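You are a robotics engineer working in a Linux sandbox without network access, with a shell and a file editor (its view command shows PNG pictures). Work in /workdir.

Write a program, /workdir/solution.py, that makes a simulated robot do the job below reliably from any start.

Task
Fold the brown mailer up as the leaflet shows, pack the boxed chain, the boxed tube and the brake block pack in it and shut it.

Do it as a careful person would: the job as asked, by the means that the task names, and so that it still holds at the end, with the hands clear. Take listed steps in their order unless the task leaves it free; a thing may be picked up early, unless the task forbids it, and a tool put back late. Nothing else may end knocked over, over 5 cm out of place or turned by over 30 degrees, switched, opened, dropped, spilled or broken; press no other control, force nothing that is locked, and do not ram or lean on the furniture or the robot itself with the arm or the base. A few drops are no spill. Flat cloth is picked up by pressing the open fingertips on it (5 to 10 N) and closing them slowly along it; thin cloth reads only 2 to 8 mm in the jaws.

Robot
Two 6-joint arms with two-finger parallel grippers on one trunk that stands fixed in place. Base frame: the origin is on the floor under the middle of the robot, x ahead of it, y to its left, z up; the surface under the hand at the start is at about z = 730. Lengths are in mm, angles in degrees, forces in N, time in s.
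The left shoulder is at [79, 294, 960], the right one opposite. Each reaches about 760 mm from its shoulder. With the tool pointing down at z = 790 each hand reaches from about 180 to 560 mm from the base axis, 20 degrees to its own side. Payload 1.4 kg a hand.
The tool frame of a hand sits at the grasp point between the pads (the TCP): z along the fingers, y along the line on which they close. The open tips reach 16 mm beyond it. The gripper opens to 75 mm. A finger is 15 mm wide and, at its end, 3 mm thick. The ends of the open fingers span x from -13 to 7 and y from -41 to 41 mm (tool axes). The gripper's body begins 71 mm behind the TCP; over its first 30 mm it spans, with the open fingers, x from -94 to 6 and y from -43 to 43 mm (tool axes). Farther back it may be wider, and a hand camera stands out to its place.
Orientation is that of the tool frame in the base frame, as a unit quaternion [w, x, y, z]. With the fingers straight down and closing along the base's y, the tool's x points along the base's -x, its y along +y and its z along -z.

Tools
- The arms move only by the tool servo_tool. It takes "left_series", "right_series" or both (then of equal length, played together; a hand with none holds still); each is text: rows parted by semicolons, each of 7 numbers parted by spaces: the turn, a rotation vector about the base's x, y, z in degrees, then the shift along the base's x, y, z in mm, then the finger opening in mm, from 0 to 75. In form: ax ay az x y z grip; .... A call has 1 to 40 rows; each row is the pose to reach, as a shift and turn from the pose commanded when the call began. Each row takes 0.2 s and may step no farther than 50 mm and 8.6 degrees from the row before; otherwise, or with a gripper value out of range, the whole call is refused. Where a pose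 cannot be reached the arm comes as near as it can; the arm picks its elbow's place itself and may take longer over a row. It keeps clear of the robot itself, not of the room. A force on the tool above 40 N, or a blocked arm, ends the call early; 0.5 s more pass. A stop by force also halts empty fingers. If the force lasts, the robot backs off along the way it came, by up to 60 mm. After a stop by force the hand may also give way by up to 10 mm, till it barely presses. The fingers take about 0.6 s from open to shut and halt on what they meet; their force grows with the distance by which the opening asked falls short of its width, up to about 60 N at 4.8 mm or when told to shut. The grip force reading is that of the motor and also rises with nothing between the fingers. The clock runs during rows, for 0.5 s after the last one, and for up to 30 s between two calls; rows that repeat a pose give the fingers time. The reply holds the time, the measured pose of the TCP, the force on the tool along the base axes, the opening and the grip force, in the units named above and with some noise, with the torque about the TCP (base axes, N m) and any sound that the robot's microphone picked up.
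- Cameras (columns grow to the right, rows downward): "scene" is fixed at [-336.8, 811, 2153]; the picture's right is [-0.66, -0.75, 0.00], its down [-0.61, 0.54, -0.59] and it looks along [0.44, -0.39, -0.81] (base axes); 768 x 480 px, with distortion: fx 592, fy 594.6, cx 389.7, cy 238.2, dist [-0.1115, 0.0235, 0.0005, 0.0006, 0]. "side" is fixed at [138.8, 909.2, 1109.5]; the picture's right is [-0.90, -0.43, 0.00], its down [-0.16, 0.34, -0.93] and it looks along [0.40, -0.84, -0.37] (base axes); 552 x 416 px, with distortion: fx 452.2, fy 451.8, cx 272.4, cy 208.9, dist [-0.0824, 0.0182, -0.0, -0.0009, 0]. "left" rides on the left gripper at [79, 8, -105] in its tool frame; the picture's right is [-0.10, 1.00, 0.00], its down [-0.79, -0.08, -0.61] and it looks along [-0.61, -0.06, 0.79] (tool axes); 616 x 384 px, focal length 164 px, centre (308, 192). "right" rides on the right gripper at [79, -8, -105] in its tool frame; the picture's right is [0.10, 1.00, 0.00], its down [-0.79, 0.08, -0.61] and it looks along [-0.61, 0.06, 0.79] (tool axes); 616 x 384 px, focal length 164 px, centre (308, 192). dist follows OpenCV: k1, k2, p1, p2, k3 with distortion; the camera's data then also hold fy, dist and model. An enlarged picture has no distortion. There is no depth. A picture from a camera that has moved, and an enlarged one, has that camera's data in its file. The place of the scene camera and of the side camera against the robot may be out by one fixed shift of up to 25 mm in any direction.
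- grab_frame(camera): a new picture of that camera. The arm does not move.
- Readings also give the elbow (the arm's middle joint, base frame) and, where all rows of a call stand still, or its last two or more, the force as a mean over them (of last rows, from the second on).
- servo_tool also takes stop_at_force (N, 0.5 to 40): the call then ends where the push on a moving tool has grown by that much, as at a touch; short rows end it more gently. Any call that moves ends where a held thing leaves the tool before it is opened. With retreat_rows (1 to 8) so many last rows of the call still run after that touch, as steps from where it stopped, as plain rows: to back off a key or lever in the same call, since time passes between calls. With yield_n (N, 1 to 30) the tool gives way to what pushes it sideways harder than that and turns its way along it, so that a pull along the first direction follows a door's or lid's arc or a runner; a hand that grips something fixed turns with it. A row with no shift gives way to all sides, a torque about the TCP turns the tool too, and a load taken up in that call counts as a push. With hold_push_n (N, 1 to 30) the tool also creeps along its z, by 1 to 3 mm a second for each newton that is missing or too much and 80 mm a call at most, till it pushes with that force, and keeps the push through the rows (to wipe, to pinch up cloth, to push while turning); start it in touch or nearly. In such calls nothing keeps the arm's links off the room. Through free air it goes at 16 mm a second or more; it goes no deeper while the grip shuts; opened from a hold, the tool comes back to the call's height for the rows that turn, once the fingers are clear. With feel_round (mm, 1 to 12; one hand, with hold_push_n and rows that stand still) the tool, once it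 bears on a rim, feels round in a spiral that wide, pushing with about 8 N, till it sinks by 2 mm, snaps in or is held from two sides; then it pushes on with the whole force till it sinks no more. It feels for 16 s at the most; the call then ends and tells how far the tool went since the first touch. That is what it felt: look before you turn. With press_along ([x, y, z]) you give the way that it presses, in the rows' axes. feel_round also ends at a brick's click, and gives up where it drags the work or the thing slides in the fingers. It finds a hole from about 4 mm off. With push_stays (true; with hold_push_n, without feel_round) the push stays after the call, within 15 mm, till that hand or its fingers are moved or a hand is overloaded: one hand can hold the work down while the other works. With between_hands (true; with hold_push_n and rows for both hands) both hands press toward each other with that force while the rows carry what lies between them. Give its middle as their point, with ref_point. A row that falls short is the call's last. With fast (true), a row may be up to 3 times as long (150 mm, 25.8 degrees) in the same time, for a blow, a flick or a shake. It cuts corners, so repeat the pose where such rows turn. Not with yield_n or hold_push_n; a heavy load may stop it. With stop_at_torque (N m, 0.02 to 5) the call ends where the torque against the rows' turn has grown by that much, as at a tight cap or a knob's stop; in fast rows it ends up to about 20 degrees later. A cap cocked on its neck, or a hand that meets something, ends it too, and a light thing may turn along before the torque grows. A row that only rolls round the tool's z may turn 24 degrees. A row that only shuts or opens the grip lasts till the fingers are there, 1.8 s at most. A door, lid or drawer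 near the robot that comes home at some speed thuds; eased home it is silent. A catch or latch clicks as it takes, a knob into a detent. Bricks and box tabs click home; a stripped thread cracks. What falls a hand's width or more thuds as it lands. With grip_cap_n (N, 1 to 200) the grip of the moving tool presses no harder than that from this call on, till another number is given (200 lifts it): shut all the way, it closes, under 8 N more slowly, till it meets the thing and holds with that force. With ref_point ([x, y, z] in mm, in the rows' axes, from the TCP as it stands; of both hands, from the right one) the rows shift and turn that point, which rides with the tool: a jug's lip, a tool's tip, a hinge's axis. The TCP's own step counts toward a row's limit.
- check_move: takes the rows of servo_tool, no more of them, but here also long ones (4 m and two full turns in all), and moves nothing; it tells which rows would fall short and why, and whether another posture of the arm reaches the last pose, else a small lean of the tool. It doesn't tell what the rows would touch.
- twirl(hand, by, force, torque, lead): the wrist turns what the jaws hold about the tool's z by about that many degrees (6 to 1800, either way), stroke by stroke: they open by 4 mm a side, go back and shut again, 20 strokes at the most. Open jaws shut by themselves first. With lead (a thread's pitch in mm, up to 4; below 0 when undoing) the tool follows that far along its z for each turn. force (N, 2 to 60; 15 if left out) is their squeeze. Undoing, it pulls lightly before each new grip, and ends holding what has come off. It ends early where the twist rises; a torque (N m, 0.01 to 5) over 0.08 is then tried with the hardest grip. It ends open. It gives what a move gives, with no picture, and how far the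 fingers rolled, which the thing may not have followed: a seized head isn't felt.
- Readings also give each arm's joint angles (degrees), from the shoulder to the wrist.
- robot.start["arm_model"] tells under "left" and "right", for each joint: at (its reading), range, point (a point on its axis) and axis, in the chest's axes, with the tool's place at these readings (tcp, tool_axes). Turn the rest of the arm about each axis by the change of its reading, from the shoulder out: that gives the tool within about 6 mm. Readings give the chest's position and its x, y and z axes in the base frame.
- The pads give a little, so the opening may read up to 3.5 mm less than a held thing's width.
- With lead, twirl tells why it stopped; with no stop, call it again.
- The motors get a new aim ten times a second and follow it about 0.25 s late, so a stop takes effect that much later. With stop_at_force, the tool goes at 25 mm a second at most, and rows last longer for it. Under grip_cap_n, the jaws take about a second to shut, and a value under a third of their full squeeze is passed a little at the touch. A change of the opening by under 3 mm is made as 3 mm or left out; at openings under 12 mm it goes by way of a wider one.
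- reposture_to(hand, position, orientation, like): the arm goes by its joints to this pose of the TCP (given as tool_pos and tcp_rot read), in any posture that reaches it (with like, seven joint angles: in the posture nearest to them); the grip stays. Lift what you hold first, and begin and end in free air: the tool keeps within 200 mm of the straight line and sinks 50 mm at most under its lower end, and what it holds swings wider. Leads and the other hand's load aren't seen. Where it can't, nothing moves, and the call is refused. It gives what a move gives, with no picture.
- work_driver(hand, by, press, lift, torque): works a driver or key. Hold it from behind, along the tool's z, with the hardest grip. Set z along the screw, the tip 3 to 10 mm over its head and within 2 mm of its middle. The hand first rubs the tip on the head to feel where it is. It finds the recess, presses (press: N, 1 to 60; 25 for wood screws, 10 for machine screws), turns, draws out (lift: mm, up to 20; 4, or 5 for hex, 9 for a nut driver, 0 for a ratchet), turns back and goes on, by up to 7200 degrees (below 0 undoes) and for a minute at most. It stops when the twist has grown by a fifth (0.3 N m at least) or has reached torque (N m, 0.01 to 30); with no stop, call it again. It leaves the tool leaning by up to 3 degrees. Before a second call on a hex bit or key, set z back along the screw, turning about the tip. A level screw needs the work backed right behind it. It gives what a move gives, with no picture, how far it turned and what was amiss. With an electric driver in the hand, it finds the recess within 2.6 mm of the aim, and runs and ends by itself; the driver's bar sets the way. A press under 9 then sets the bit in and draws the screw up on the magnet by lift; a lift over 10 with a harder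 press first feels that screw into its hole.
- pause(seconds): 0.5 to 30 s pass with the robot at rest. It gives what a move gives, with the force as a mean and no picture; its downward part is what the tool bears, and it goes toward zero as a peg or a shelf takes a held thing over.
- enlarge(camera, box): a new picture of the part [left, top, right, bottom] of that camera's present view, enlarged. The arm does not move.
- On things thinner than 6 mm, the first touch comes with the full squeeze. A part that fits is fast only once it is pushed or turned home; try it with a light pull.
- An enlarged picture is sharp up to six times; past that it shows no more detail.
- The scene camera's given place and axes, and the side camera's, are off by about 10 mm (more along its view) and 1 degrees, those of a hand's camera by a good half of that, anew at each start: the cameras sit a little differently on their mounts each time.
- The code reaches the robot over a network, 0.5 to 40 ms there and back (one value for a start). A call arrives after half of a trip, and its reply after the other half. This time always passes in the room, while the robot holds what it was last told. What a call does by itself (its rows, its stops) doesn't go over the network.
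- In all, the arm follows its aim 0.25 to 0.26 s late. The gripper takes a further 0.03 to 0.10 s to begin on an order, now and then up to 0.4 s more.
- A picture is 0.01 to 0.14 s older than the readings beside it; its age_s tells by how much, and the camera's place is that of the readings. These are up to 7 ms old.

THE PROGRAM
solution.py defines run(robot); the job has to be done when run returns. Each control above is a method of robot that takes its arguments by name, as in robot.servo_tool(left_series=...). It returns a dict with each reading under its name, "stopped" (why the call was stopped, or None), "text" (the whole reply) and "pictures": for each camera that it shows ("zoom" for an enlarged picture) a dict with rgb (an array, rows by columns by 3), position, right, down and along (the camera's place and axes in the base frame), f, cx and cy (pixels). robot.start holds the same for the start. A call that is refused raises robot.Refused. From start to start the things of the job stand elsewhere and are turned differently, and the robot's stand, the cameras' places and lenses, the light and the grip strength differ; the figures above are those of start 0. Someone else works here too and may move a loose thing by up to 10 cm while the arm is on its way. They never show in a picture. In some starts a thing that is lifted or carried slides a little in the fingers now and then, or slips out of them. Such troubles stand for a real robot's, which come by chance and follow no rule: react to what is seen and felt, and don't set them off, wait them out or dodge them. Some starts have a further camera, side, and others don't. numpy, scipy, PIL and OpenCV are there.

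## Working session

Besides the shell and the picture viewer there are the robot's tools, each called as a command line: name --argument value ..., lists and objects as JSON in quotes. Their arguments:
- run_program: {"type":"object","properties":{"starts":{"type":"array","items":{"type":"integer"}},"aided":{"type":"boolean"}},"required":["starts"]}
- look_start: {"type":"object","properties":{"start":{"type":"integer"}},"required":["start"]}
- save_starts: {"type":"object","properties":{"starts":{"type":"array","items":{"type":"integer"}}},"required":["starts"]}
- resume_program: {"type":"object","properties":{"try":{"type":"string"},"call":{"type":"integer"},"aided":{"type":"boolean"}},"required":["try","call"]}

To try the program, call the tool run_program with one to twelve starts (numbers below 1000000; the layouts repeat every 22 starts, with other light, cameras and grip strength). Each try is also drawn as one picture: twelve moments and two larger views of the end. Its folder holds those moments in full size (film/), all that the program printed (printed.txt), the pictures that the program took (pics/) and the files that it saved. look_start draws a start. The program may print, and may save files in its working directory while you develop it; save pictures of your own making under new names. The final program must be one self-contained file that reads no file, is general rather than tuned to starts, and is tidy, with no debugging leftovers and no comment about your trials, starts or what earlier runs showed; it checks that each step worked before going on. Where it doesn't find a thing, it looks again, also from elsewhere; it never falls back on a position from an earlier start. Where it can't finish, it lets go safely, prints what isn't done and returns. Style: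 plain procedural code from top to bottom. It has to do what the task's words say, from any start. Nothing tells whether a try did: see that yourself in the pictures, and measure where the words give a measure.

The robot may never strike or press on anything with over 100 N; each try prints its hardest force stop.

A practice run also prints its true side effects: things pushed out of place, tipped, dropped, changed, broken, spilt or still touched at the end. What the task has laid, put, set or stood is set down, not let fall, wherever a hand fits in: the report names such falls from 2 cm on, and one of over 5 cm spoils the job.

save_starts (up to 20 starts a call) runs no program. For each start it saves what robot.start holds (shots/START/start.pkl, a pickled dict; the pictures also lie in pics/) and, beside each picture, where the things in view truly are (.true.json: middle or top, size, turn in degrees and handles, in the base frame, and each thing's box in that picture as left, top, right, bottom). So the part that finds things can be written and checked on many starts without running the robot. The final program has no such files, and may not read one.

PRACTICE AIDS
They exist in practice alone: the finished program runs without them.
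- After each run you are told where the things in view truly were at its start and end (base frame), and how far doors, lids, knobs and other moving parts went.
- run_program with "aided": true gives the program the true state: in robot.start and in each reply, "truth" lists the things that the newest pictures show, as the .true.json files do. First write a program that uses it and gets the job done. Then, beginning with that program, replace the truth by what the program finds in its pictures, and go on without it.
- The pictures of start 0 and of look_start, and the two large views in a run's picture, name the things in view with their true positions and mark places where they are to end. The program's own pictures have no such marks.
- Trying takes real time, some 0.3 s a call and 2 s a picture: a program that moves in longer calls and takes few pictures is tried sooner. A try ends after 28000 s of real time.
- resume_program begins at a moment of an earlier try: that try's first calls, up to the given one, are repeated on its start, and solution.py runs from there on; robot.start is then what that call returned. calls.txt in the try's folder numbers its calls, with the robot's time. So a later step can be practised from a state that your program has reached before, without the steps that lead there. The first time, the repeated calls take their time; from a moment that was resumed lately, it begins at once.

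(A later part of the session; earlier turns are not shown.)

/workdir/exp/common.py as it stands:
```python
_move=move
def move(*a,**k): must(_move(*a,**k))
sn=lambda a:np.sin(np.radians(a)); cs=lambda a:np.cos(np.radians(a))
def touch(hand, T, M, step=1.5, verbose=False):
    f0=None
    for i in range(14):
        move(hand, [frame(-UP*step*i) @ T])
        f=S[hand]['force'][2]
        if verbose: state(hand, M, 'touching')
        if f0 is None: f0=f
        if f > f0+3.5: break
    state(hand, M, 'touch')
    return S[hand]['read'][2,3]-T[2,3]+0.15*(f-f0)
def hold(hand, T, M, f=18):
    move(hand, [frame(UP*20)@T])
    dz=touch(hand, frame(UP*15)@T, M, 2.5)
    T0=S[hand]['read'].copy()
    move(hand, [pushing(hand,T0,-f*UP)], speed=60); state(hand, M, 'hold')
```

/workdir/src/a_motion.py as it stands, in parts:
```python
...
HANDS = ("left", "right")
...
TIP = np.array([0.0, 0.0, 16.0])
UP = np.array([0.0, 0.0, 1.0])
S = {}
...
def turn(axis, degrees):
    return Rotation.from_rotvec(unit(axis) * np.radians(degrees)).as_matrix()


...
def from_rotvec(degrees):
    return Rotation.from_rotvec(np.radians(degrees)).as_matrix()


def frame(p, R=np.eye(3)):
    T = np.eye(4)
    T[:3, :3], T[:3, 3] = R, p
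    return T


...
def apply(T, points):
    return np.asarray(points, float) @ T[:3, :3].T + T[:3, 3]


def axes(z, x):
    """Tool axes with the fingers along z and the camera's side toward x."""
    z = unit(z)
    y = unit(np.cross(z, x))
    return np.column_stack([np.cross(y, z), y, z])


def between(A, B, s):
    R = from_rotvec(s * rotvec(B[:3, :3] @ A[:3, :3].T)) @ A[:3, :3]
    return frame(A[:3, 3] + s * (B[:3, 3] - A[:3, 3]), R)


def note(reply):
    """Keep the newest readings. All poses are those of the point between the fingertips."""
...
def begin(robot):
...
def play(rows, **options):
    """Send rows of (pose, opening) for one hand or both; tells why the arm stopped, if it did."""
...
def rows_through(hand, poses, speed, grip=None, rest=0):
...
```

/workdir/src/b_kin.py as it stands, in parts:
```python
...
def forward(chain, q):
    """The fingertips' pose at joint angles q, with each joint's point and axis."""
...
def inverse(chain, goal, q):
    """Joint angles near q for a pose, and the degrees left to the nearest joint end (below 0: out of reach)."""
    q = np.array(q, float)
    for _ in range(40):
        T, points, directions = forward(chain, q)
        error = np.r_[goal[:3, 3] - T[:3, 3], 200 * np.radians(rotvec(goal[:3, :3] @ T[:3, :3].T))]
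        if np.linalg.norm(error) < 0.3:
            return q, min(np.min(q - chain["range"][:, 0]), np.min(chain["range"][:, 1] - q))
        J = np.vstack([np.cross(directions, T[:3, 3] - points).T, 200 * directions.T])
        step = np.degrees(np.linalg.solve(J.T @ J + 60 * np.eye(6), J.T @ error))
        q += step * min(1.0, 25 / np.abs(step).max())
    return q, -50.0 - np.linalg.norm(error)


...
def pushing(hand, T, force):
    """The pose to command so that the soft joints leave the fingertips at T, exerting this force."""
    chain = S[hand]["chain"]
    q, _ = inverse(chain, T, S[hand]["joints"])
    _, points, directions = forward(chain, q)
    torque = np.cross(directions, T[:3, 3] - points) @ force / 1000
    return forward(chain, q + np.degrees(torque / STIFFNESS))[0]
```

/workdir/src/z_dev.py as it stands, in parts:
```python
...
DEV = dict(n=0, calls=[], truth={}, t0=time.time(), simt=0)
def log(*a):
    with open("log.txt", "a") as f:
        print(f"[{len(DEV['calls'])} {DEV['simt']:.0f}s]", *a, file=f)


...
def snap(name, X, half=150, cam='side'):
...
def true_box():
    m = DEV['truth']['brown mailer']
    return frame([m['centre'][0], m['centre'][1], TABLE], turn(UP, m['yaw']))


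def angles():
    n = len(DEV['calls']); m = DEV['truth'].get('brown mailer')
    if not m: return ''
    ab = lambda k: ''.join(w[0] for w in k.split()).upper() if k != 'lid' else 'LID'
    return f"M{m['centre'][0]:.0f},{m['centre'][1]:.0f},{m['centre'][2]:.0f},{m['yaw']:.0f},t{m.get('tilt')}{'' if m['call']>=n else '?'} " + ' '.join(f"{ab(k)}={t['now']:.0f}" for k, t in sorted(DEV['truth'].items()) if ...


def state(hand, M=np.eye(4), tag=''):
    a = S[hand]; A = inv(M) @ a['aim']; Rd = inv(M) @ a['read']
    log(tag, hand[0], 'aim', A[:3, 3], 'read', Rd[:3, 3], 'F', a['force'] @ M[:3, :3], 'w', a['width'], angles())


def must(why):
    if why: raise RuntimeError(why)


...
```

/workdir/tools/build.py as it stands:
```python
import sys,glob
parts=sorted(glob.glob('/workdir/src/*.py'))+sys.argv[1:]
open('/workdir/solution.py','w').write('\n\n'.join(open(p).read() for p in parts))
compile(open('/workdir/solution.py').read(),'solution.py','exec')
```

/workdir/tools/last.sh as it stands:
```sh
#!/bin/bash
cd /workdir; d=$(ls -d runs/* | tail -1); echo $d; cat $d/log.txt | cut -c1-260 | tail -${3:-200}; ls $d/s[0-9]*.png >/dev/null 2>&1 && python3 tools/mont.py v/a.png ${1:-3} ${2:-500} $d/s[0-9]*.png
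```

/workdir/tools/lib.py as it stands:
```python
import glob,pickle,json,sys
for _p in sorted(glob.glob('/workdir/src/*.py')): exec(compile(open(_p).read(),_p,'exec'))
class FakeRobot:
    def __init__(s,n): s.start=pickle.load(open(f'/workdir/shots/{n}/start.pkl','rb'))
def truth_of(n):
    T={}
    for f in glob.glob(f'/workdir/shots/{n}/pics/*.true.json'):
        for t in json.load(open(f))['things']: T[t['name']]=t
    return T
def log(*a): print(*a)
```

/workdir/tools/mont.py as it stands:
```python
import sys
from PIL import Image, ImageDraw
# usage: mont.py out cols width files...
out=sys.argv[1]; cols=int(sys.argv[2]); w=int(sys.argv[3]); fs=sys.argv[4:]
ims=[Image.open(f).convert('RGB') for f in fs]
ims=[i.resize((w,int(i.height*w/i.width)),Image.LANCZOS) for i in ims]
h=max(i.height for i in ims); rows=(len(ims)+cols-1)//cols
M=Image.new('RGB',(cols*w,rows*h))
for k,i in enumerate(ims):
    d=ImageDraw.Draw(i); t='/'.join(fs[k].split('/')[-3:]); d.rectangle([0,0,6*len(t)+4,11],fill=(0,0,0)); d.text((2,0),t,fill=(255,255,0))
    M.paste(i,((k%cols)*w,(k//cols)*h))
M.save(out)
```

```bash
/workdir/tools/last.sh 4 400
```

```text
runs/011_start16
[1 20s]  l aim [ -50.  -120.    -1.2] read [ -51.5 -129.9   -0.8] F [ 0.3 -6.5  7.5] w 0.0 M470,189,732,-103,t0 
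[2 21s]  l aim [ -50.  -112.    -1.2] read [ -52.3 -129.5   -1.3] F [ 0.4 -8.4  9.9] w 0.0 M470,189,732,-103,t0 
[3 22s] 10 l aim [ -50.  -110.2    7.8] read [ -51.3 -114.5    6.3] F [-0.3  1.2 -3.2] w 0.0 M471,189,732,-104,t0 
[4 23s] 20 l aim [ -50.  -107.9   16.6] read [ -51.4 -106.7   16.1] F [ 0.8 -0.3 -4.1] w 0.0 M471,189,732,-104,t0 
[5 24s] 30 l aim [ -50.  -104.    24.8] read [ -51.1 -104.1   23.3] F [ 1.4  0.5 -4.4] w 0.0 M471,189,732,-104,t0 
[6 25s] 40 l aim [-50.  -98.8  32.2] read [-50.7 -98.4  31.1] F [ 0.1  0.1 -4. ] w 0.0 M471,189,732,-104,t0 
[6 25s]   File "solution.py", line 284, in main
    assert DEV['truth']['front wall']['now']>3
AssertionError
[6 25s] real time 26.70664072036743
```

```bash
cd /workdir; cat > exp/e3.py <<'EOF'
def main(robot):
    begin(robot)
    D=np.diag([-1.,1,-1])
    for h in HANDS: S[h]['aim']=frame((S[h]['read']@frame(-TIP))[:3,3],D)@frame(TIP)
    rec=[]
    def both(L,R,speed=60,tag='',rest=0):
        a=rows_through('left',[L],speed,0); b=rows_through('right',[R],speed,0); n=max(len(a),len(b))
        rows={h:[(between(S[h]['aim'],T,min(1,(i+1)/n)),0) for i in range(n+rest)] for h,T in (('left',L),('right',R))}
        must(play(rows))
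        rec.append((tag,{h:(S[h]['aim'].copy(),S[h]['read'].copy(),S[h]['joints'].copy(),np.array(DEV['last'][h+'_force']),np.array(DEV['last'][h+'_torque'])) for h in HANDS}))
        S['rec']=rec
    rng=np.random.default_rng(1)
    L0=frame([380,480,800],D); R0=frame([330,-150,800],turn((0,1,0),-15)@turn(UP,60)@D)
    both(L0,R0,150,'go')
    J=lambda T,s,a: frame(T[:3,3]+rng.normal(0,s,3),from_rotvec(rng.normal(0,a,3))@T[:3,:3])
    for i in range(24):
        L,R=J(L0,12,2),J(R0,12,2)
        both(L,R,60,'big')
        if i%6==0:
            both(L,R,60,'same'); both(L,R,60,'same')
    for d in ([1.5,0,0],[-1.5,0,0],[0,1.5,0],[0,-1.5,0]):
        for i in range(8):
            L=frame(d)@L; R=frame(d)@R; both(L,R,60,'small')
    L0[2,3]=738; R0[2,3]=740
    both(L0,R0,60,'down')
    touch('left',L0,np.eye(4)); touch('right',R0,np.eye(4))
    L=S['left']['read'].copy(); R=S['right']['read'].copy()
    for F in [(0,0,-10),(0,0,-20),(0,0,-28),(4,0,-22),(8,0,-22),(12,0,-22),(0,0,-22),(-6,0,-22),(-12,0,-22),(0,0,-22),(0,6,-22),(0,12,-22),(0,0,-22),(0,-6,-22),(0,-12,-22),(0,0,-22),(0,0,-10),(0,0,-3),(0,0,3)]:
        both(pushing('left',L,np.array(F)),pushing('right',R,np.array(F)),60,str(F))
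EOF
python3 tools/build.py exp/common.py exp/e3.py
```

```text
(no output)
```

run_program --starts '[16]' --aided true

```text
start 16: the program ran to its end; ended at 90 s after 103 calls; force stops 0; side effects: none; picture: runs/012_start16/film.png
truly, at the start (base frame, mm): brown mailer middle [445.0, 162.0, 731.0], turned -106.0 degrees; boxed chain middle [477.0, -334.0, 749.0], turned -146.0 degrees; brown mailer inside top [449.0, 161.0, 733.0], turned -106.0 degrees; boxed tube middle [521.0, -403.0, 755.0], turned -149.0 degrees; brake block pack middle [436.0, -270.0, 748.0], turned -147.0 degrees; bicycle spares board middle [478.0, -335.0, 734.0], turned -147.0 degrees; brown mailer right front ear middle [327.0, 70.0, 731.0], turned to -0.0 degrees (shut 90.0, open 0.0); brown mailer front wall middle [360.0, 187.0, 731.0], turned to 0.0 degrees (shut 90.0, open 0.0); brown mailer right inner wall middle [391.0, -26.0, 731.0], turned to 0.0 degrees (shut 90.0, open 0.0); brown mailer right outer wall middle [410.0, 38.0, 731.0], turned to -0.0 degrees (shut 90.0, open 0.0); brown mailer right wall top middle [400.0, 6.0, 731.0], turned to 0.0 degrees (shut 90.0, open 0.0); brown mailer right back ear middle [497.0, 21.0, 731.0], turned to 0.0 degrees (shut 90.0, open 0.0); brown mailer left front ear middle [394.0, 303.0, 731.0], turned to -0.0 degrees (shut 90.0, open 0.0); brown mailer back wall middle [532.0, 137.0, 731.0], turned to -0.0 degrees (shut 90.0, open 0.0); brown mailer left outer wall middle [481.0, 286.0, 731.0], turned to -0.0 degrees (shut 90.0, open 0.0); brown mailer right lid wing middle [587.0, 8.0, 731.0], turned to 0.0 degrees (shut 90.0, open 0.0)
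truly, at the end (base frame, mm): brown mailer middle [445.0, 162.0, 731.0], turned -106.0 degrees; boxed chain middle [477.0, -334.0, 749.0], turned -146.0 degrees; brown mailer inside top [449.0, 161.0, 733.0], turned -106.0 degrees; boxed tube middle [521.0, -403.0, 755.0], turned -149.0 degrees; brake block pack middle [436.0, -270.0, 748.0], turned -147.0 degrees; brown mailer right inner wall middle [391.0, -26.0, 731.0], turned to 0.0 degrees (shut 90.0, open 0.0); brown mailer left inner wall middle [500.0, 351.0, 731.0], turned to 0.0 degrees (shut 90.0, open 0.0); brown mailer left front ear middle [394.0, 303.0, 731.0], turned to -0.0 degrees (shut 90.0, open 0.0); brown mailer right wall top middle [400.0, 6.0, 731.0], turned to 0.0 degrees (shut 90.0, open 0.0); brown mailer left wall top middle [491.0, 319.0, 731.0], turned to 0.0 degrees (shut 90.0, open 0.0); brown mailer right outer wall middle [410.0, 38.0, 731.0], turned to -0.0 degrees (shut 90.0, open 0.0); brown mailer left outer wall middle [481.0, 286.0, 731.0], turned to -0.0 degrees (shut 90.0, open 0.0); brown mailer right front ear middle [327.0, 70.0, 731.0], turned to -0.0 degrees (shut 90.0, open 0.0); bicycle spares board middle [478.0, -335.0, 734.0], turned -147.0 degrees; brown mailer right back ear middle [497.0, 21.0, 731.0], turned to 0.0 degrees (shut 90.0, open 0.0); brown mailer left back ear middle [564.0, 254.0, 731.0], turned to 0.0 degrees (shut 90.0, open 0.0)
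truly, parts that move: brown mailer right front ear turns from 90 (shut) to 0 (open) degrees: -0 at the start, -0 to -0 on the way, -0 at the end; brown mailer front wall turns from 90 (shut) to 0 (open) degrees: 0 at the start, 0 to 0 on the way, 0 at the end; brown mailer right inner wall turns from 90 (shut) to 0 (open) degrees: 0 at the start, 0 to 0 on the way, 0 at the end; brown mailer right outer wall turns from 90 (shut) to 0 (open) degrees: -0 at the start, -0 to -0 on the way, -0 at the end; brown mailer right wall top turns from 90 (shut) to 0 (open) degrees: 0 at the start, 0 to 0 on the way, 0 at the end; brown mailer right back ear turns from 90 (shut) to 0 (open) degrees: 0 at the start, 0 to 0 on the way, 0 at the end; brown mailer left front ear turns from 90 (shut) to 0 (open) degrees: -0 at the start, -0 to -0 on the way, -0 at the end; brown mailer back wall turns from 90 (shut) to 0 (open) degrees: -0 at the start, -0 to -0 on the way, -0 at the end
```

```bash
cd /workdir; tools/last.sh; cat > tools/t3.py <<'EOF'
from lib import *
d=sorted(glob.glob('/workdir/runs/*'))[-1]
SS=pickle.load(open(d+'/S.pkl','rb'))
np.set_printoptions(precision=2,suppress=True,linewidth=200,floatmode='fixed',sign=' ')
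h='left'; ch=SS[h]['chain']; prev=None
for tag,r in SS['rec']:
    aim,read,q,F,Tq=r[h]
    qa,_=inverse(ch,aim,q); qr,_=inverse(ch,read,q)
    T,P,A=forward(ch,q); tcp=(T@frame(-TIP))[:3,3]
    tau=np.cross(A,tcp-P)@F/1000+A@Tq
    if prev is not None: print(tag[:12],np.sign(np.round(qa-prev,1)).astype(int),q-qa,tau, (read[:3,3]-(aim[:3,3] if tag[0]!='(' else [380,480,730])).round(1).tolist(), F.tolist() if tag[0]=='(' else '')
    prev=qa
EOF
cd tools; sed -i 's/np.linalg.norm(error) < 0.3/np.linalg.norm(error) < 0.02/' ../src/b_kin.py; python3 t3.py | awk 'NR<22 || NR>32'
```

```text
runs/012_start16
[75 66s] touch l aim [380. 480. 726.] read [379.3 480.8 730.2] F [-3.7 -1.8  7.4] w 0.0 M445,162,731,-106,t0 
[84 72s] touch r aim [ 330. -150.  728.] read [ 327.8 -149.5  730.2] F [-4.5 -0.4 13.2] w 0.0 M445,162,731,-106,t0 
[103 90s] real time 73.14400863647461
big [-1  1 -1  1 -1 -1] [-0.07 -0.05 -0.15 -1.11  0.27 -0.23] [ 0.01  0.76  2.09  1.52 -0.02  0.19] [4.4, 4.4, -0.4] 
same [ 0  0  0  0  0  0] [-0.07  0.05 -0.25 -0.01 -0.03 -0.33] [-0.35  0.54  2.25  1.78  0.15  0.21] [0.9, 1.8, 0.7] 
same [ 0  0  0  0  0  0] [-0.07  0.05 -0.25 -0.01 -0.03 -0.33] [ 0.03  1.27  3.01  2.11 -0.06  0.24] [0.9, 1.8, 0.7] 
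big [ 1 -1  1 -1  1  1] [-0.32  0.65 -0.58  1.20 -1.30 -0.93] [-0.23 -0.28 -2.10 -1.73  0.09 -0.17] [-2.1, -2.3, -1.6] 
big [ 1 -1  1 -1 -1  1] [-0.16  0.64 -0.51  1.02  0.08 -1.19] [ 0.20 -0.18 -1.99 -1.63  0.03 -0.22] [-3.2, 0.9, -1.0] 
big [ 1  1 -1 -1 -1 -1] [-0.21 -0.01 -0.08  0.81 -0.15 -0.76] [-0.29  0.34  1.10  0.83  0.21  0.01] [-2.6, 0.2, 1.0] 
big [-1  1 -1  1  1 -1] [-0.15 -0.01 -0.17 -0.77 -0.24 -0.13] [-0.07  0.62  2.12  1.66  0.03  0.21] [3.9, 2.5, 0.1] 
big [ 0 -1  1 -1 -1  1] [-0.10  0.62 -0.71  1.40 -0.03 -0.44] [ 0.00 -0.43 -2.10 -1.67  0.07 -0.08] [-3.5, -0.8, -0.7] 
big [ 1 -1  1 -1  1 -1] [-0.15  0.34 -0.29  0.92 -1.34  0.03] [-0.26 -0.10 -2.07 -1.80  0.03 -0.16] [-2.0, -4.4, -1.5] 
same [ 0  0  0  0  0  0] [-0.15  0.34 -0.19  0.72 -1.24 -0.17] [ 0.07 -0.29 -2.13 -1.74 -0.08 -0.08] [-0.8, -3.3, -1.4] 
same [ 0  0  0  0  0  0] [-0.15  0.34 -0.19  0.72 -1.24 -0.17] [-0.02 -0.91 -2.75 -1.93 -0.03 -0.15] [-0.8, -3.3, -1.4] 
big [ 1  1 -1  1 -1  1] [-0.20 -0.13 -0.08 -0.29 -0.39 -1.43] [-0.50  0.66  2.46  1.92  0.23  0.06] [1.9, 1.9, 0.9] 
big [ 0 -1  1 -1 -1  1] [-0.16  0.61 -0.71  1.76 -0.23 -1.39] [-0.26 -0.33 -2.09 -1.67  0.25 -0.25] [-4.8, -1.3, -0.6] 
big [ 1  1 -1  1  1  1] [-0.18 -0.35  0.29 -0.67 -0.30 -1.38] [-0.12  0.71  2.42  1.84  0.06  0.09] [2.0, 2.0, 0.6] 
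big [ 1  1 -1  1  1  0] [-0.19  0.15 -0.64  0.25 -1.28 -1.00] [ 0.02  0.85  2.65  2.00 -0.12  0.08] [3.8, -0.9, 0.8] 
big [-1 -1  1 -1 -1 -1] [ 0.09  0.52 -0.41  0.84  0.19 -0.01] [ 0.15 -0.28 -2.52 -2.12  0.01 -0.14] [-2.3, -0.9, -1.4] 
big [ 1  1 -1  1  1  1] [-0.26  0.07 -0.64  0.43 -1.51 -1.34] [-0.13  0.39  1.62  1.21  0.02  0.03] [3.1, -1.3, 1.3] 
same [ 0  0  0  0  0  0] [-0.16  0.07 -0.64  0.43 -1.21 -1.04] [-0.05  0.23  1.12  0.89 -0.04  0.02] [2.9, -0.9, 1.5] 
same [ 0  0  0  0  0  0] [-0.16  0.07 -0.64  0.43 -1.21 -1.04] [-0.52 -0.02  0.87  0.80  0.20 -0.06] [2.9, -0.9, 1.5] 
big [-1  1  1 -1 -1 -1] [-0.04 -0.22 -0.48  1.20 -0.92 -0.67] [ 0.03 -0.77 -0.14  0.39 -0.06  0.09] [0.2, -2.6, 3.0] 
big [ 1 -1 -1  1 -1  1] [-0.15  0.81 -0.54  0.18 -0.36 -1.10] [-0.08  1.03  0.27 -0.42 -0.01 -0.10] [0.9, 1.1, -2.8] 
small [ 1  1 -1  1  0  1] [-0.15 -0.12 -0.17  0.58 -1.06 -1.07] [ 0.12  0.76  2.34  1.74 -0.10  0.10] [0.3, -1.6, 1.3] 
small [ 1  1 -1  1  0  1] [-0.13 -0.19 -0.08  0.36 -1.06 -1.15] [-0.17  0.30  2.19  1.86  0.01  0.10] [0.4, -1.6, 1.1] 
small [ 1  1 -1  1  0  1] [-0.22 -0.06 -0.29  0.14 -1.05 -1.14] [-0.18  0.44  2.33  1.91  0.02  0.10] [1.8, -0.3, 1.0] 
small [ 1  1 -1  1  0  1] [-0.20 -0.13 -0.10  0.01 -1.05 -1.22] [-0.26  0.70  2.37  1.78  0.05  0.05] [1.6, -0.2, 0.9] 
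small [ 1  1 -1  1  0  1] [-0.19 -0.21 -0.10 -0.01 -1.05 -1.10] [-0.10  0.86  2.66  1.97 -0.02  0.11] [1.9, -0.7, 1.1] 
small [ 1  1 -1  1  0  1] [-0.17 -0.18 -0.30  0.16 -1.05 -1.09] [-0.49  1.04  2.55  1.78  0.09  0.10] [2.8, -0.1, 1.6] 
small [ 1  1 -1  1  0  1] [-0.25 -0.36  0.00  0.03 -1.05 -1.17] [-0.51  0.91  2.55  1.87  0.11  0.03] [1.4, -0.3, 1.6] 
small [ 1  1 -1  1  0  1] [-0.23 -0.24 -0.09 -0.00 -1.05 -1.15] [-0.02  0.79  2.54  1.93 -0.11  0.09] [2.0, -0.2, 1.2] 
small [-1 -1  1 -1  0 -1] [-0.15  0.04 -0.50  0.23 -1.05 -1.07] [-0.20 -1.10 -1.17 -0.49  0.09 -0.12] [2.9, -0.5, 1.1] 
small [-1 -1  1 -1  0 -1] [-0.17  0.32 -0.60  0.46 -1.05 -0.99] [-0.13 -0.45 -1.20 -0.84  0.04 -0.13] [1.5, -0.8, -0.0] 
small [-1 -1  1 -1  0 -1] [-0.19  0.49 -0.50  0.69 -1.05 -0.90] [-0.15 -0.68 -2.08 -1.52  0.06 -0.16] [-0.1, -1.7, -1.5] 
small [-1 -1  1 -1  0 -1] [-0.20  0.47 -0.50  0.81 -1.05 -0.82] [ 0.23 -0.50 -2.33 -1.87 -0.08 -0.16] [-1.0, -2.1, -1.3] 
small [-1 -1  1 -1  0 -1] [-0.22  0.54 -0.29  0.64 -1.05 -0.74] [ 0.36 -0.26 -2.07 -1.74 -0.18 -0.16] [-1.4, -2.3, -2.2] 
small [-1 -1  1 -1  0 -1] [-0.13  0.61 -0.58  0.76 -1.06 -0.65] [ 0.30 -0.27 -2.33 -2.02 -0.17 -0.13] [-0.4, -2.5, -1.8] 
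small [-1 -1  1 -1  0 -1] [-0.15  0.58 -0.67  0.88 -1.06 -0.57] [ 0.79 -0.51 -2.55 -2.08 -0.35 -0.13] [-0.5, -2.5, -1.4] 
small [-1 -1  1 -1  0 -1] [-0.16  0.65 -0.76  1.00 -1.06 -0.58] [ 0.37 -0.27 -2.40 -2.07 -0.21 -0.14] [-0.4, -2.2, -1.2] 
small [-1  1 -1  1  0 -1] [-0.08  0.42 -0.44  0.81 -1.06 -0.39] [ 0.08 -0.30 -2.22 -1.89 -0.13 -0.08] [-1.0, -2.9, -1.2] 
small [-1  1 -1  1  0 -1] [ 0.01  0.40 -0.31  0.71 -1.07 -0.21] [ 0.31  0.91  1.12  0.52 -0.25  0.14] [-0.8, -3.6, -1.2] 
small [-1  1 -1  1  0 -1] [-0.01  0.28 -0.09  0.62 -1.07 -0.12] [ 0.13  0.73  0.70  0.25 -0.24  0.10] [-1.4, -3.8, -1.4] 
small [-1  1 -1  1  0 -1] [-0.12  0.15 -0.16  0.52 -1.07 -0.14] [ 0.15  0.71  1.09  0.62 -0.21  0.10] [-0.9, -3.0, -0.6] 
small [-1  1 -1  1  0 -1] [-0.14  0.03 -0.23  0.53 -1.08 -0.25] [ 0.01  0.66  1.65  1.17 -0.12  0.17] [-0.0, -2.4, 0.3] 
small [-1  1 -1  1  0 -1] [-0.15 -0.00 -0.30  0.43 -1.08 -0.17] [ 0.38  0.44  2.14  1.73 -0.30  0.22] [1.1, -2.4, 0.9] 
small [-1  1 -1  1  0 -1] [-0.17 -0.13 -0.17  0.33 -1.08 -0.29] [-0.29  0.86  2.61  1.94 -0.04  0.21] [0.9, -2.1, 0.7] 
small [-1  1 -1  1  0 -1] [-0.09 -0.06 -0.23  0.23 -1.08 -0.20] [-0.13  0.65  2.66  2.10 -0.07  0.20] [2.2, -2.1, 0.7] 
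small [ 1 -1  1 -1  0  1] [-0.17  0.07 -0.47  0.33 -1.08 -0.39] [ 0.18 -0.96 -1.17 -0.57 -0.10  0.04] [2.0, -1.0, 0.9] 
small [ 1 -1  1 -1  0  1] [-0.25  0.20 -0.60  0.43 -1.08 -0.57] [ 0.18 -0.93 -0.97 -0.38 -0.12  0.01] [2.0, -0.4, 0.4] 
small [ 1 -1  1 -1  0  1] [-0.34  0.23 -0.53  0.53 -1.08 -0.65] [ 0.18 -0.61 -1.37 -0.94 -0.09 -0.04] [0.8, -0.3, -0.2] 
small [ 1 -1  1 -1  0  1] [-0.32  0.35 -0.46  0.52 -1.07 -0.84] [-0.19 -0.42 -1.57 -1.22  0.06 -0.18] [-0.1, -1.0, -1.1] 
small [ 1 -1  1 -1  0  1] [-0.21  0.48 -0.49  0.62 -1.07 -1.02] [ 0.11 -0.04 -1.39 -1.25 -0.07 -0.16] [-0.3, -1.3, -1.5] 
small [ 1 -1  1 -1  0  1] [-0.29  0.50 -0.21  0.61 -1.07 -1.21] [-0.04  0.11 -1.52 -1.46 -0.02 -0.20] [-1.9, -1.5, -2.3] 
small [ 1 -1  1 -1  0  1] [-0.28  0.42 -0.24  0.61 -1.06 -1.19] [ 0.22 -0.45 -2.46 -2.00 -0.12 -0.21] [-2.0, -1.6, -2.2] 
small [ 1 -1  1 -1  0  1] [-0.26  0.45 -0.26  0.60 -1.06 -1.18] [-0.24 -0.53 -2.33 -1.83  0.14 -0.25] [-1.6, -1.9, -1.6] 
down [-1  1  1 -1 -1 -1] [-0.07 -0.03 -0.66  1.49 -0.10 -0.67] [ 0.10 -0.69 -0.17  0.22  0.09  0.03] [-1.6, 0.3, 3.4] 
(0, 0, -10) [-1  1 -1 -1 -1 -1] [ 0.02 -0.71 -0.14  0.87  0.41 -0.10] [ 0.72 -2.69 -0.32  1.10 -0.10  0.18] [-0.7, 0.5, -0.2] [-1.7, -3.3, 9.6]
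(0, 0, -20) [ 0  1  1 -1 -1  0] [-0.08 -1.18 -0.44  1.95  0.95 -0.09] [ 0.56 -8.10 -5.03 -0.23  0.21  0.04] [-0.9, 0.1, -1.6] [4.9, 0.8, 20.6]
(0, 0, -28) [ 0  1  1 -1 -1  0] [ 0.02 -1.40 -0.78  3.11  1.29 -0.08] [ 0.40 -9.12 -4.06  1.08  0.27  0.14] [-2.3, -0.6, -3.0] [0.5, -1.2, 26.3]
(4, 0, -22) [ 1 -1 -1 -1 -1  0] [-0.12 -0.75 -1.01  5.25  1.80 -0.08] [ 0.30 -6.04 -1.67  1.65  0.30  0.16] [-0.1, -0.1, -1.7] [-2.6, -2.5, 19.5]
(8, 0, -22) [ 1 -1 -1 -1 -1  0] [-0.05 -0.50 -0.82  7.63  2.63 -0.18] [-0.08 -5.10 -0.61  2.14  0.45  0.20] [1.4, -1.3, -1.4] [-4.8, -2.6, 18.2]
(12, 0, -22) [ 1 -1 -1 -1 -1  0] [-0.19 -0.24 -0.95 10.32  3.16 -0.27] [-0.97 -3.66  1.72  3.47  0.75  0.25] [2.8, -2.0, -1.3] [-10.8, -3.2, 17.5]
(0, 0, -22) [-1  1  1  1  1  0] [-0.08 -1.01 -0.89  2.66  0.67 -0.29] [ 0.14 -7.68 -4.04  0.44  0.32  0.04] [-0.7, -0.6, -2.0] [2.1, 0.6, 21.0]
(-6, 0, -22) [-1  1  1  1  1  0] [-0.07 -0.94 -1.42 -0.12 -0.43 -0.30] [ 1.29 -8.64 -4.71  0.25 -0.11  0.15] [-5.8, -0.6, -2.7] [4.1, -1.9, 23.0]
(-12, 0, -22 [-1  1  1  1  1  0] [ 0.04 -1.27 -1.53 -3.82 -1.52 -0.31] [  2.09 -10.38  -7.45  -1.23  -0.42   0.11] [-7.9, -0.2, -2.9] [10.9, -0.6, 24.1]
(0, 0, -22) [ 1 -1 -1 -1 -1  0] [-0.18 -0.90 -1.09  2.84  0.68 -0.39] [ 0.64 -8.20 -4.86 -0.00  0.21  0.09] [-1.5, 0.1, -1.7] [4.5, 0.3, 21.3]
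(0, 6, -22) [-1 -1 -1 -1  1 -1] [ 0.09 -0.79 -1.08  4.65 -1.74  0.59] [ 1.69 -7.07 -4.18 -0.02 -0.51  0.21] [-1.1, 2.2, -1.3] [5.2, -2.6, 18.3]
(0, 12, -22) [-1 -1 -1 -1  1 -1] [ 0.36 -0.68 -0.87  6.23 -4.45  1.58] [ 2.95 -5.20 -0.60  2.19 -1.06  0.45] [-1.0, 3.7, -1.4] [-1.3, -10.0, 18.6]
(0, 0, -22) [ 1  1  1  1 -1  1] [ 0.02 -1.11 -0.89  2.56  0.77 -0.38] [-0.11 -8.08 -4.74  0.03  0.42 -0.01] [-0.6, -0.4, -1.6] [3.3, 2.0, 21.1]
(0, -6, -22) [ 1  1  1  1 -1  1] [-0.14 -1.13 -0.90  1.07  3.37 -1.37] [-1.00 -8.03 -4.65  0.04  0.83 -0.07] [-2.2, -3.5, -2.3] [2.0, 4.0, 21.0]
(0, -12, -22 [ 1  1  1  1 -1  1] [-0.41 -1.24 -1.02 -0.32  6.08 -2.35] [-1.64 -8.45 -5.18 -0.21  1.33 -0.27] [-4.1, -5.7, -2.5] [2.1, 6.4, 21.5]
(0, 0, -22) [-1 -1 -1 -1  1 -1] [-0.17 -1.00 -0.89  2.65  0.66 -0.39] [-0.12 -7.67 -4.48  0.03  0.49 -0.05] [-1.2, -0.4, -1.7] [3.0, 2.0, 20.0]
(0, 0, -10) [ 0 -1 -1  1  1  0] [ 0.02 -0.41 -0.64  1.46  0.11 -0.40] [ 0.06 -2.51 -0.22  1.07  0.09  0.10] [-0.3, -0.4, -0.3] [-2.6, -1.7, 9.0]
(0, 0, -3) [ 0 -1 -1  1  1  0] [-0.18 -0.05 -0.52  0.90 -0.27 -0.51] [ 0.85 -2.57 -2.49 -0.90 -0.19  0.08] [-0.6, 0.7, 0.6] [4.9, -0.1, 4.6]
(0, 0, 3) [ 0 -1 -1  1  1  0] [-0.08  0.25 -0.35  0.45 -0.50 -0.52] [ 0.14 -0.16 -1.05 -0.87 -0.07 -0.04] [-0.7, 0.7, 1.5] [3.0, 1.2, -1.6]
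```

```bash
cd /workdir; sed -i 's/STIFFNESS = .*/STIFFNESS = np.array([300.0, 300.0, 300.0, 12.0, 11.0, 10.0])/' src/b_kin.py
cat > exp/e2.py <<'EOF'
def main(robot):
    begin(robot)
    M = true_box()
    def P(p, z=(0,0,-1), x=(0,-1,0)): return M @ frame(p, axes(z, x))
    Q=lambda v,z,a=0: P([-40,v,z],(0,sn(a),-cs(a)),(-1,0,0))
    move('left', [Q(-135,150),Q(-135,10)], grip=0); S['right']['grip']=0
    hold('right', P([50,30,0],(-0.55,0.25,-1),(0,1,0)), M)
    M=true_box()
    z0=6+touch('left', Q(-128,6), M, step=1.5)
    V=M[:3,1]
    move('left', [pushing('left',Q(-123,z0),4*V-6*UP)], speed=60); state('left', M)
    for z in (2,4,6,8):
        move('left', [pushing('left',Q(-123,z0+z),4*V-6*UP)], speed=3); state('left', M)
    def arc(th,r,off,a=0): return Q(-59-r*cs(th)-off*sn(th), z0+r*sn(th)-off*cs(th),a)
    for th in (10,20,30,40):
        move('left', [pushing('left',arc(th,62,0),(4-th/25)*V)], speed=30); state('left', M, th)
    assert DEV['truth']['front wall']['now']>3
    move('left', [Q(-128,25)], speed=60); state('left', M, 'rel')
    move('left', [Q(-128,z0+3),Q(-116,z0+3)], speed=30); state('left', M, 'under')
    last=10
    for top in (60,90,90,110,130,150):
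        move('left', [arc(th,48,3) for th in np.arange(last,top+1,10)], speed=60); state('left', M, top)
        last=max(10,top-70)
        move('left', [arc(th,48,5) for th in np.arange(top,last-1,-10)], speed=60); state('left', M, 'rel')
        if top in (90,130): snap(str(top), apply(M,[0,-60,30]), 120, 'side')
    for i in range(2):
        note(robot.pause(seconds=4)); state('left', M)
EOF
python3 tools/build.py exp/common.py exp/e2.py
```

```text
(no output)
```

run_program --starts '[16]' --aided true

```text
start 16: the program ran to its end; ended at 30 s after 25 calls; force stops 0; side effects: spares mailer is still touched; picture: runs/013_start16/film.png
truly, at the start (base frame, mm): brown mailer middle [445.0, 162.0, 731.0], turned -106.0 degrees; boxed chain middle [477.0, -334.0, 749.0], turned -146.0 degrees; brown mailer inside top [449.0, 161.0, 733.0], turned -106.0 degrees; boxed tube middle [521.0, -403.0, 755.0], turned -149.0 degrees; brake block pack middle [436.0, -270.0, 748.0], turned -147.0 degrees; bicycle spares board middle [478.0, -335.0, 734.0], turned -147.0 degrees; brown mailer right front ear middle [327.0, 70.0, 731.0], turned to -0.0 degrees (shut 90.0, open 0.0); brown mailer front wall middle [360.0, 187.0, 731.0], turned to 0.0 degrees (shut 90.0, open 0.0); brown mailer right inner wall middle [391.0, -26.0, 731.0], turned to 0.0 degrees (shut 90.0, open 0.0); brown mailer right outer wall middle [410.0, 38.0, 731.0], turned to -0.0 degrees (shut 90.0, open 0.0); brown mailer right wall top middle [400.0, 6.0, 731.0], turned to 0.0 degrees (shut 90.0, open 0.0); brown mailer right back ear middle [497.0, 21.0, 731.0], turned to 0.0 degrees (shut 90.0, open 0.0); brown mailer left front ear middle [394.0,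 303.0, 731.0], turned to -0.0 degrees (shut 90.0, open 0.0); brown mailer back wall middle [532.0, 137.0, 731.0], turned to -0.0 degrees (shut 90.0, open 0.0); brown mailer left outer wall middle [481.0, 286.0, 731.0], turned to -0.0 degrees (shut 90.0, open 0.0); brown mailer right lid wing middle [587.0, 8.0, 731.0], turned to 0.0 degrees (shut 90.0, open 0.0)
truly, at the end (base frame, mm): brown mailer middle [450.0, 165.0, 731.0], turned -107.0 degrees; boxed chain middle [477.0, -334.0, 749.0], turned -146.0 degrees; brown mailer inside top [454.0, 164.0, 733.0], turned -107.0 degrees; boxed tube middle [521.0, -403.0, 755.0], turned -149.0 degrees; brake block pack middle [436.0, -270.0, 748.0], turned -147.0 degrees; brown mailer front wall middle [365.0, 191.0, 732.0], turned to 0.4 degrees (shut 90.0, open 0.0); brown mailer right outer wall middle [413.0, 42.0, 732.0], turned to 0.0 degrees (shut 90.0, open 0.0); brown mailer right back ear middle [500.0, 24.0, 732.0], turned to 0.0 degrees (shut 90.0, open 0.0); brown mailer back wall middle [536.0, 139.0, 732.0], turned to 0.0 degrees (shut 90.0, open 0.0); brown mailer left front ear middle [401.0, 307.0, 732.0], turned to 0.0 degrees (shut 90.0, open 0.0); brown mailer right wall top middle [403.0, 9.0, 732.0], turned to -0.0 degrees (shut 90.0, open 0.0); brown mailer right front ear middle [331.0, 75.0, 732.0], turned to 0.0 degrees (shut 90.0, open 0.0); brown mailer right inner wall middle [393.0, -23.0, 732.0], turned to -0.0 degrees (shut 90.0, open 0.0); brown mailer left outer wall middle [488.0, 289.0, 732.0], turned to 0.0 degrees (shut 90.0, open 0.0); brown mailer right lid wing middle [589.0, 8.0, 732.0], turned to 0.0 degrees (shut 90.0, open 0.0); brown mailer lid middle [620.0, 114.0,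 732.0], turned to -0.0 degrees (shut 90.0, open 0.0)
truly, parts that move: brown mailer right front ear turns from 90 (shut) to 0 (open) degrees: -0 at the start, -0 to -0 on the way, 0 at the end; brown mailer front wall turns from 90 (shut) to 0 (open) degrees: 0 at the start, 0 to 3.9 on the way, 0.4 at the end; brown mailer right inner wall turns from 90 (shut) to 0 (open) degrees: 0 at the start, 0 to 0 on the way, -0 at the end; brown mailer right outer wall turns from 90 (shut) to 0 (open) degrees: -0 at the start, -0 to -0 on the way, 0 at the end; brown mailer right wall top turns from 90 (shut) to 0 (open) degrees: 0 at the start, 0 to 0 on the way, -0 at the end; brown mailer right back ear turns from 90 (shut) to 0 (open) degrees: 0 at the start, 0 to 0 on the way, 0 at the end; brown mailer left front ear turns from 90 (shut) to 0 (open) degrees: -0 at the start, -0 to -0 on the way, 0 at the end; brown mailer back wall turns from 90 (shut) to 0 (open) degrees: -0 at the start, -0 to -0 on the way, 0 at the end
```

```bash
/workdir/tools/last.sh 4 400
```

```text
runs/013_start16
[7 12s] touch r aim [50. 30.  5.] read [48.9 32.6 10.3] F [ 7.6 -3.7  7.4] w 0.0 M449,165,731,-106,t0 
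[8 14s] hold r aim [106.1  -4.8 -41.8] read [54.  27.6  2.4] F [-0.1  0.6 16.8] w 0.0 M449,165,731,-106,t0 
[9 15s] NOTE the left forearm leant on something, up to 8 N 
[16 20s] touch l aim [ -40.  -128.    -4.5] read [ -39.4 -129.8   -2. ] F [ 0.3 -1.3  7.6] w 0.0 M449,165,731,-106,t0 
[17 21s]  l aim [-34.5 -99.2  -1.3] read [ -39.1 -123.9   -1.5] F [ -0.2 -10.1   4.7] w 0.0 M449,165,731,-106,t0 
[18 22s]  l aim [-34.5 -99.2   0.7] read [ -38.8 -123.7   -1.2] F [-0.8 -4.6 -0.3] w 0.0 M449,165,731,-106,t0 
[19 24s]  l aim [-34.5 -99.2   2.7] read [ -38.5 -123.5   -0.4] F [-1.2 -3.6 -3.5] w 0.0 M449,165,731,-106,t0 
[20 25s]  l aim [-34.5 -99.3   4.7] read [ -38.6 -123.2    1.4] F [-1.1 -3.8 -5.8] w 0.0 M449,165,731,-106,t0 FW=2
[21 26s]  l aim [-34.5 -99.3   6.7] read [ -38.8 -123.     3.4] F [-0.7 -0.4 -6.3] w 0.0 M449,165,731,-106,t0 FW=4
[22 27s] 10 l aim [-38.9 -96.7  12.1] read [ -38.4 -104.1   10. ] F [-0.2  1.4 -3.1] w 0.0 M450,165,731,-107,t0 
[23 28s] 20 l aim [-39.  -96.6  22.1] read [-38.4 -96.   20.3] F [-0.1  0.8 -3.5] w 0.0 M450,165,731,-107,t0 
[24 29s] 30 l aim [-39.1 -94.7  31.6] read [-38.1 -92.3  30.3] F [ 0.3  1.5 -3.7] w 0.0 M450,165,731,-107,t0 
[25 30s] 40 l aim [-39.3 -91.2  40.1] read [-38.7 -91.   37.8] F [ 0.8  0.5 -3.9] w 0.0 M450,165,731,-107,t0 
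[25 30s]   File "solution.py", line 288, in main
    assert DEV['truth']['front wall']['now']>3
AssertionError
[25 30s] real time 43.828192949295044
```

```bash
cd /workdir; cat runs/011_start16/calls.txt | tail -8; python3 - <<'EOF'
s=open('src/z_dev.py').read()
s=s.replace("def must(why):",'''def mark(name):
    n = DEV.get('base', 0) + len(DEV['calls'])
    log('MARK', name, 'call', n, 'real', round(time.time() - DEV['t0']), angles())
    pickle.dump((n, {k: v for k, v in S.items() if k != 'robot'}), open(f'mark_{name}.pkl', 'wb'))


def resume(robot):
    import base64, zlib
    n, state = pickle.loads(zlib.decompress(base64.b64decode(RESUME)))
    S.clear(); S.update(state); S['robot'] = robot; DEV['base'] = n


def must(why):''')
s=s.replace("""print(f"[{len(DEV['calls'])} ""","""print(f"[{DEV.get('base', 0) + len(DEV['calls'])} """)
open('src/z_dev.py','w').write(s)
EOF
cat > tools/build.py <<'EOF'
import sys,glob,base64,zlib,pickle
parts=sorted(glob.glob('/workdir/src/*.py'))+[a for a in sys.argv[1:] if a.endswith('.py')]
txt='\n\n'.join(open(p).read() for p in parts)
res=None
for a in sys.argv[1:]:
    if '=' in a: txt+='\n'+a+'\n'
    elif ':' in a:
        run,name=a.split(':'); d=glob.glob(f'/workdir/runs/{int(run):03d}_*')[0]
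        b=open(f'{d}/mark_{name}.pkl','rb').read(); res=name
        txt+='\nRESUME=%r\n'%base64.b64encode(zlib.compress(b))
        print('resume',d.split('/')[-1],pickle.loads(b)[0])
txt+='\nRESUME_AT=%r\n'%res
open('/workdir/solution.py','w').write(txt)
compile(txt,'solution.py','exec')
EOF
python3 - <<'EOF'
s=open('/workdir/exp/e2.py').read()
s=s.replace("Q=lambda v,z,a=0: P([-40,","Q=lambda v,z,a=15: P([-60,").replace("off,a=0","off,a=15").replace("4*V-6*UP","8*V-6*UP").replace("(4-th/25)*V","(9-th/8)*V").replace("(0,1,0)), M)","(0,1,0)), M, 25)")
s=s.replace("    assert","    mark('up')\n    assert").replace("(2,4,6,8)","(3,6,9)").replace("speed=3)","speed=5)")
open('/workdir/exp/e2.py','w').write(s)
EOF
python3 tools/build.py exp/common.py exp/e2.py
```

```text
15 18.7 s servo_tool
16 19.4 s servo_tool
17 20.5 s servo_tool
18 21.4 s servo_tool
19 22.4 s servo_tool
20 23.3 s servo_tool
21 24.2 s servo_tool
22 25.1 s servo_tool
```

run_program --starts '[16]' --aided true

```text
start 16: the program ran to its end; ended at 27 s after 22 calls; force stops 0; side effects: spares mailer is still touched; picture: runs/014_start16/film.png
truly, at the start (base frame, mm): brown mailer middle [445.0, 162.0, 731.0], turned -106.0 degrees; boxed chain middle [477.0, -334.0, 749.0], turned -146.0 degrees; brown mailer inside top [449.0, 161.0, 733.0], turned -106.0 degrees; boxed tube middle [521.0, -403.0, 755.0], turned -149.0 degrees; brake block pack middle [436.0, -270.0, 748.0], turned -147.0 degrees; bicycle spares board middle [478.0, -335.0, 734.0], turned -147.0 degrees; brown mailer right front ear middle [327.0, 70.0, 731.0], turned to -0.0 degrees (shut 90.0, open 0.0); brown mailer front wall middle [360.0, 187.0, 731.0], turned to 0.0 degrees (shut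 90.0, open 0.0); brown mailer right inner wall middle [391.0, -26.0, 731.0], turned to 0.0 degrees (shut 90.0, open 0.0); brown mailer right outer wall middle [410.0, 38.0, 731.0], turned to -0.0 degrees (shut 90.0, open 0.0); brown mailer right wall top middle [400.0, 6.0, 731.0], turned to 0.0 degrees (shut 90.0, open 0.0); brown mailer right back ear middle [497.0, 21.0, 731.0], turned to 0.0 degrees (shut 90.0, open 0.0); brown mailer left front ear middle [394.0, 303.0, 731.0], turned to -0.0 degrees (shut 90.0, open 0.0); brown mailer back wall middle [532.0, 137.0, 731.0], turned to -0.0 degrees (shut 90.0, open 0.0); brown mailer left outer wall middle [481.0, 286.0, 731.0], turned to -0.0 degrees (shut 90.0, open 0.0); brown mailer right lid wing middle [587.0, 8.0, 731.0], turned to 0.0 degrees (shut 90.0, open 0.0)
truly, at the end (base frame, mm): brown mailer middle [452.0, 165.0, 731.0], turned -108.0 degrees; boxed chain middle [477.0, -334.0, 749.0], turned -146.0 degrees; brown mailer inside top [456.0, 164.0, 733.0], turned -108.0 degrees; boxed tube middle [521.0, -403.0, 755.0], turned -149.0 degrees; brake block pack middle [436.0, -270.0, 748.0], turned -147.0 degrees; brown mailer right outer wall middle [412.0, 43.0, 732.0], turned to 0.0 degrees (shut 90.0, open 0.0); brown mailer right back ear middle [498.0, 23.0, 732.0], turned to 0.0 degrees (shut 90.0, open 0.0); brown mailer front wall middle [367.0, 193.0, 732.0], turned to -0.0 degrees (shut 90.0, open 0.0); brown mailer back wall middle [537.0, 137.0, 732.0], turned to 0.0 degrees (shut 90.0, open 0.0); brown mailer left front ear middle [406.0, 308.0, 732.0], turned to 0.0 degrees (shut 90.0, open 0.0); brown mailer right wall top middle [402.0, 10.0, 732.0], turned to -0.0 degrees (shut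 90.0, open 0.0); brown mailer left outer wall middle [492.0, 288.0, 732.0], turned to 0.1 degrees (shut 90.0, open 0.0); brown mailer right front ear middle [331.0, 77.0, 732.0], turned to 0.0 degrees (shut 90.0, open 0.0); brown mailer right inner wall middle [391.0, -21.0, 732.0], turned to -0.0 degrees (shut 90.0, open 0.0); brown mailer left wall top middle [503.0, 320.0, 732.0], turned to 0.0 degrees (shut 90.0, open 0.0); brown mailer right lid wing middle [588.0, 6.0, 732.0], turned to 0.0 degrees (shut 90.0, open 0.0)
truly, parts that move: brown mailer right front ear turns from 90 (shut) to 0 (open) degrees: -0 at the start, -0 to -0 on the way, 0 at the end; brown mailer front wall turns from 90 (shut) to 0 (open) degrees: 0 at the start, 0 to 0 on the way, -0 at the end; brown mailer right inner wall turns from 90 (shut) to 0 (open) degrees: 0 at the start, 0 to 0 on the way, -0 at the end; brown mailer right outer wall turns from 90 (shut) to 0 (open) degrees: -0 at the start, -0 to -0 on the way, 0 at the end; brown mailer right wall top turns from 90 (shut) to 0 (open) degrees: 0 at the start, 0 to 0 on the way, -0 at the end; brown mailer right back ear turns from 90 (shut) to 0 (open) degrees: 0 at the start, 0 to 0 on the way, 0 at the end; brown mailer left front ear turns from 90 (shut) to 0 (open) degrees: -0 at the start, -0 to -0 on the way, 0 at the end; brown mailer back wall turns from 90 (shut) to 0 (open) degrees: -0 at the start, -0 to -0 on the way, 0 at the end
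```

```bash
/workdir/tools/last.sh 4 400
```

```text
runs/014_start16
[8 13s] touch r aim [50.  30.   2.5] read [47.5 33.3 10.2] F [ 7.  -3.5  9. ] w 0.0 M450,167,731,-106,t0 
[9 15s] hold r aim [129.7 -20.1 -57.7] read [56.7 26.4 -4.4] F [ 0.7  0.6 23. ] w 0.0 M450,166,731,-106,t0 
[14 19s] touch l aim [ -60. -128.    0.] read [ -61.2 -129.7    1. ] F [ 0.2 -0.8  8.3] w 0.0 M450,166,731,-106,t0 
[15 20s]  l aim [-53.5 -85.   14.1] read [ -58.  -117.3    3.7] F [  0.2 -13.    8.1] w 0.0 M452,165,731,-108,t0 
[16 21s]  l aim [-53.5 -85.1  17.1] read [-55.2 -89.8  14.3] F [ 0.4  0.7 -3.9] w 0.0 M452,165,731,-108,t0 
[17 22s]  l aim [-53.5 -85.2  20.1] read [-54.5 -85.6  19.7] F [-0.   1.5 -5.4] w 0.0 M452,165,731,-108,t0 
[18 24s]  l aim [-53.5 -85.3  23. ] read [-54.8 -84.9  22.3] F [-0.3  0.3 -5.1] w 0.0 M452,165,731,-108,t0 
[19 25s] 10 l aim [-57.7 -73.5  31.1] read [-55.4 -77.   28.4] F [-0.1 -0.  -4.2] w 0.0 M452,165,731,-108,t0 
[20 26s] 20 l aim [-58.1 -78.2  38.1] read [-56.6 -76.2  37.4] F [ 0.3  0.8 -5.3] w 0.0 M452,165,731,-108,t0 
[21 26s] 30 l aim [-58.4 -81.2  44.5] read [-56.7 -79.3  44. ] F [-0.7 -0.1 -4.9] w 0.0 M452,165,731,-108,t0 
[22 27s] 40 l aim [-58.8 -82.5  50.3] read [-57.2 -79.3  50.6] F [ 0.1  0.1 -3.5] w 0.0 M452,165,731,-108,t0 
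[22 27s] MARK up call 22 real 36 M452,165,731,-108,t0 
[22 27s]   File "solution.py", line 301, in main
    assert DEV['truth']['front wall']['now']>3
AssertionError
[22 27s] real time 36.1682231426239
```

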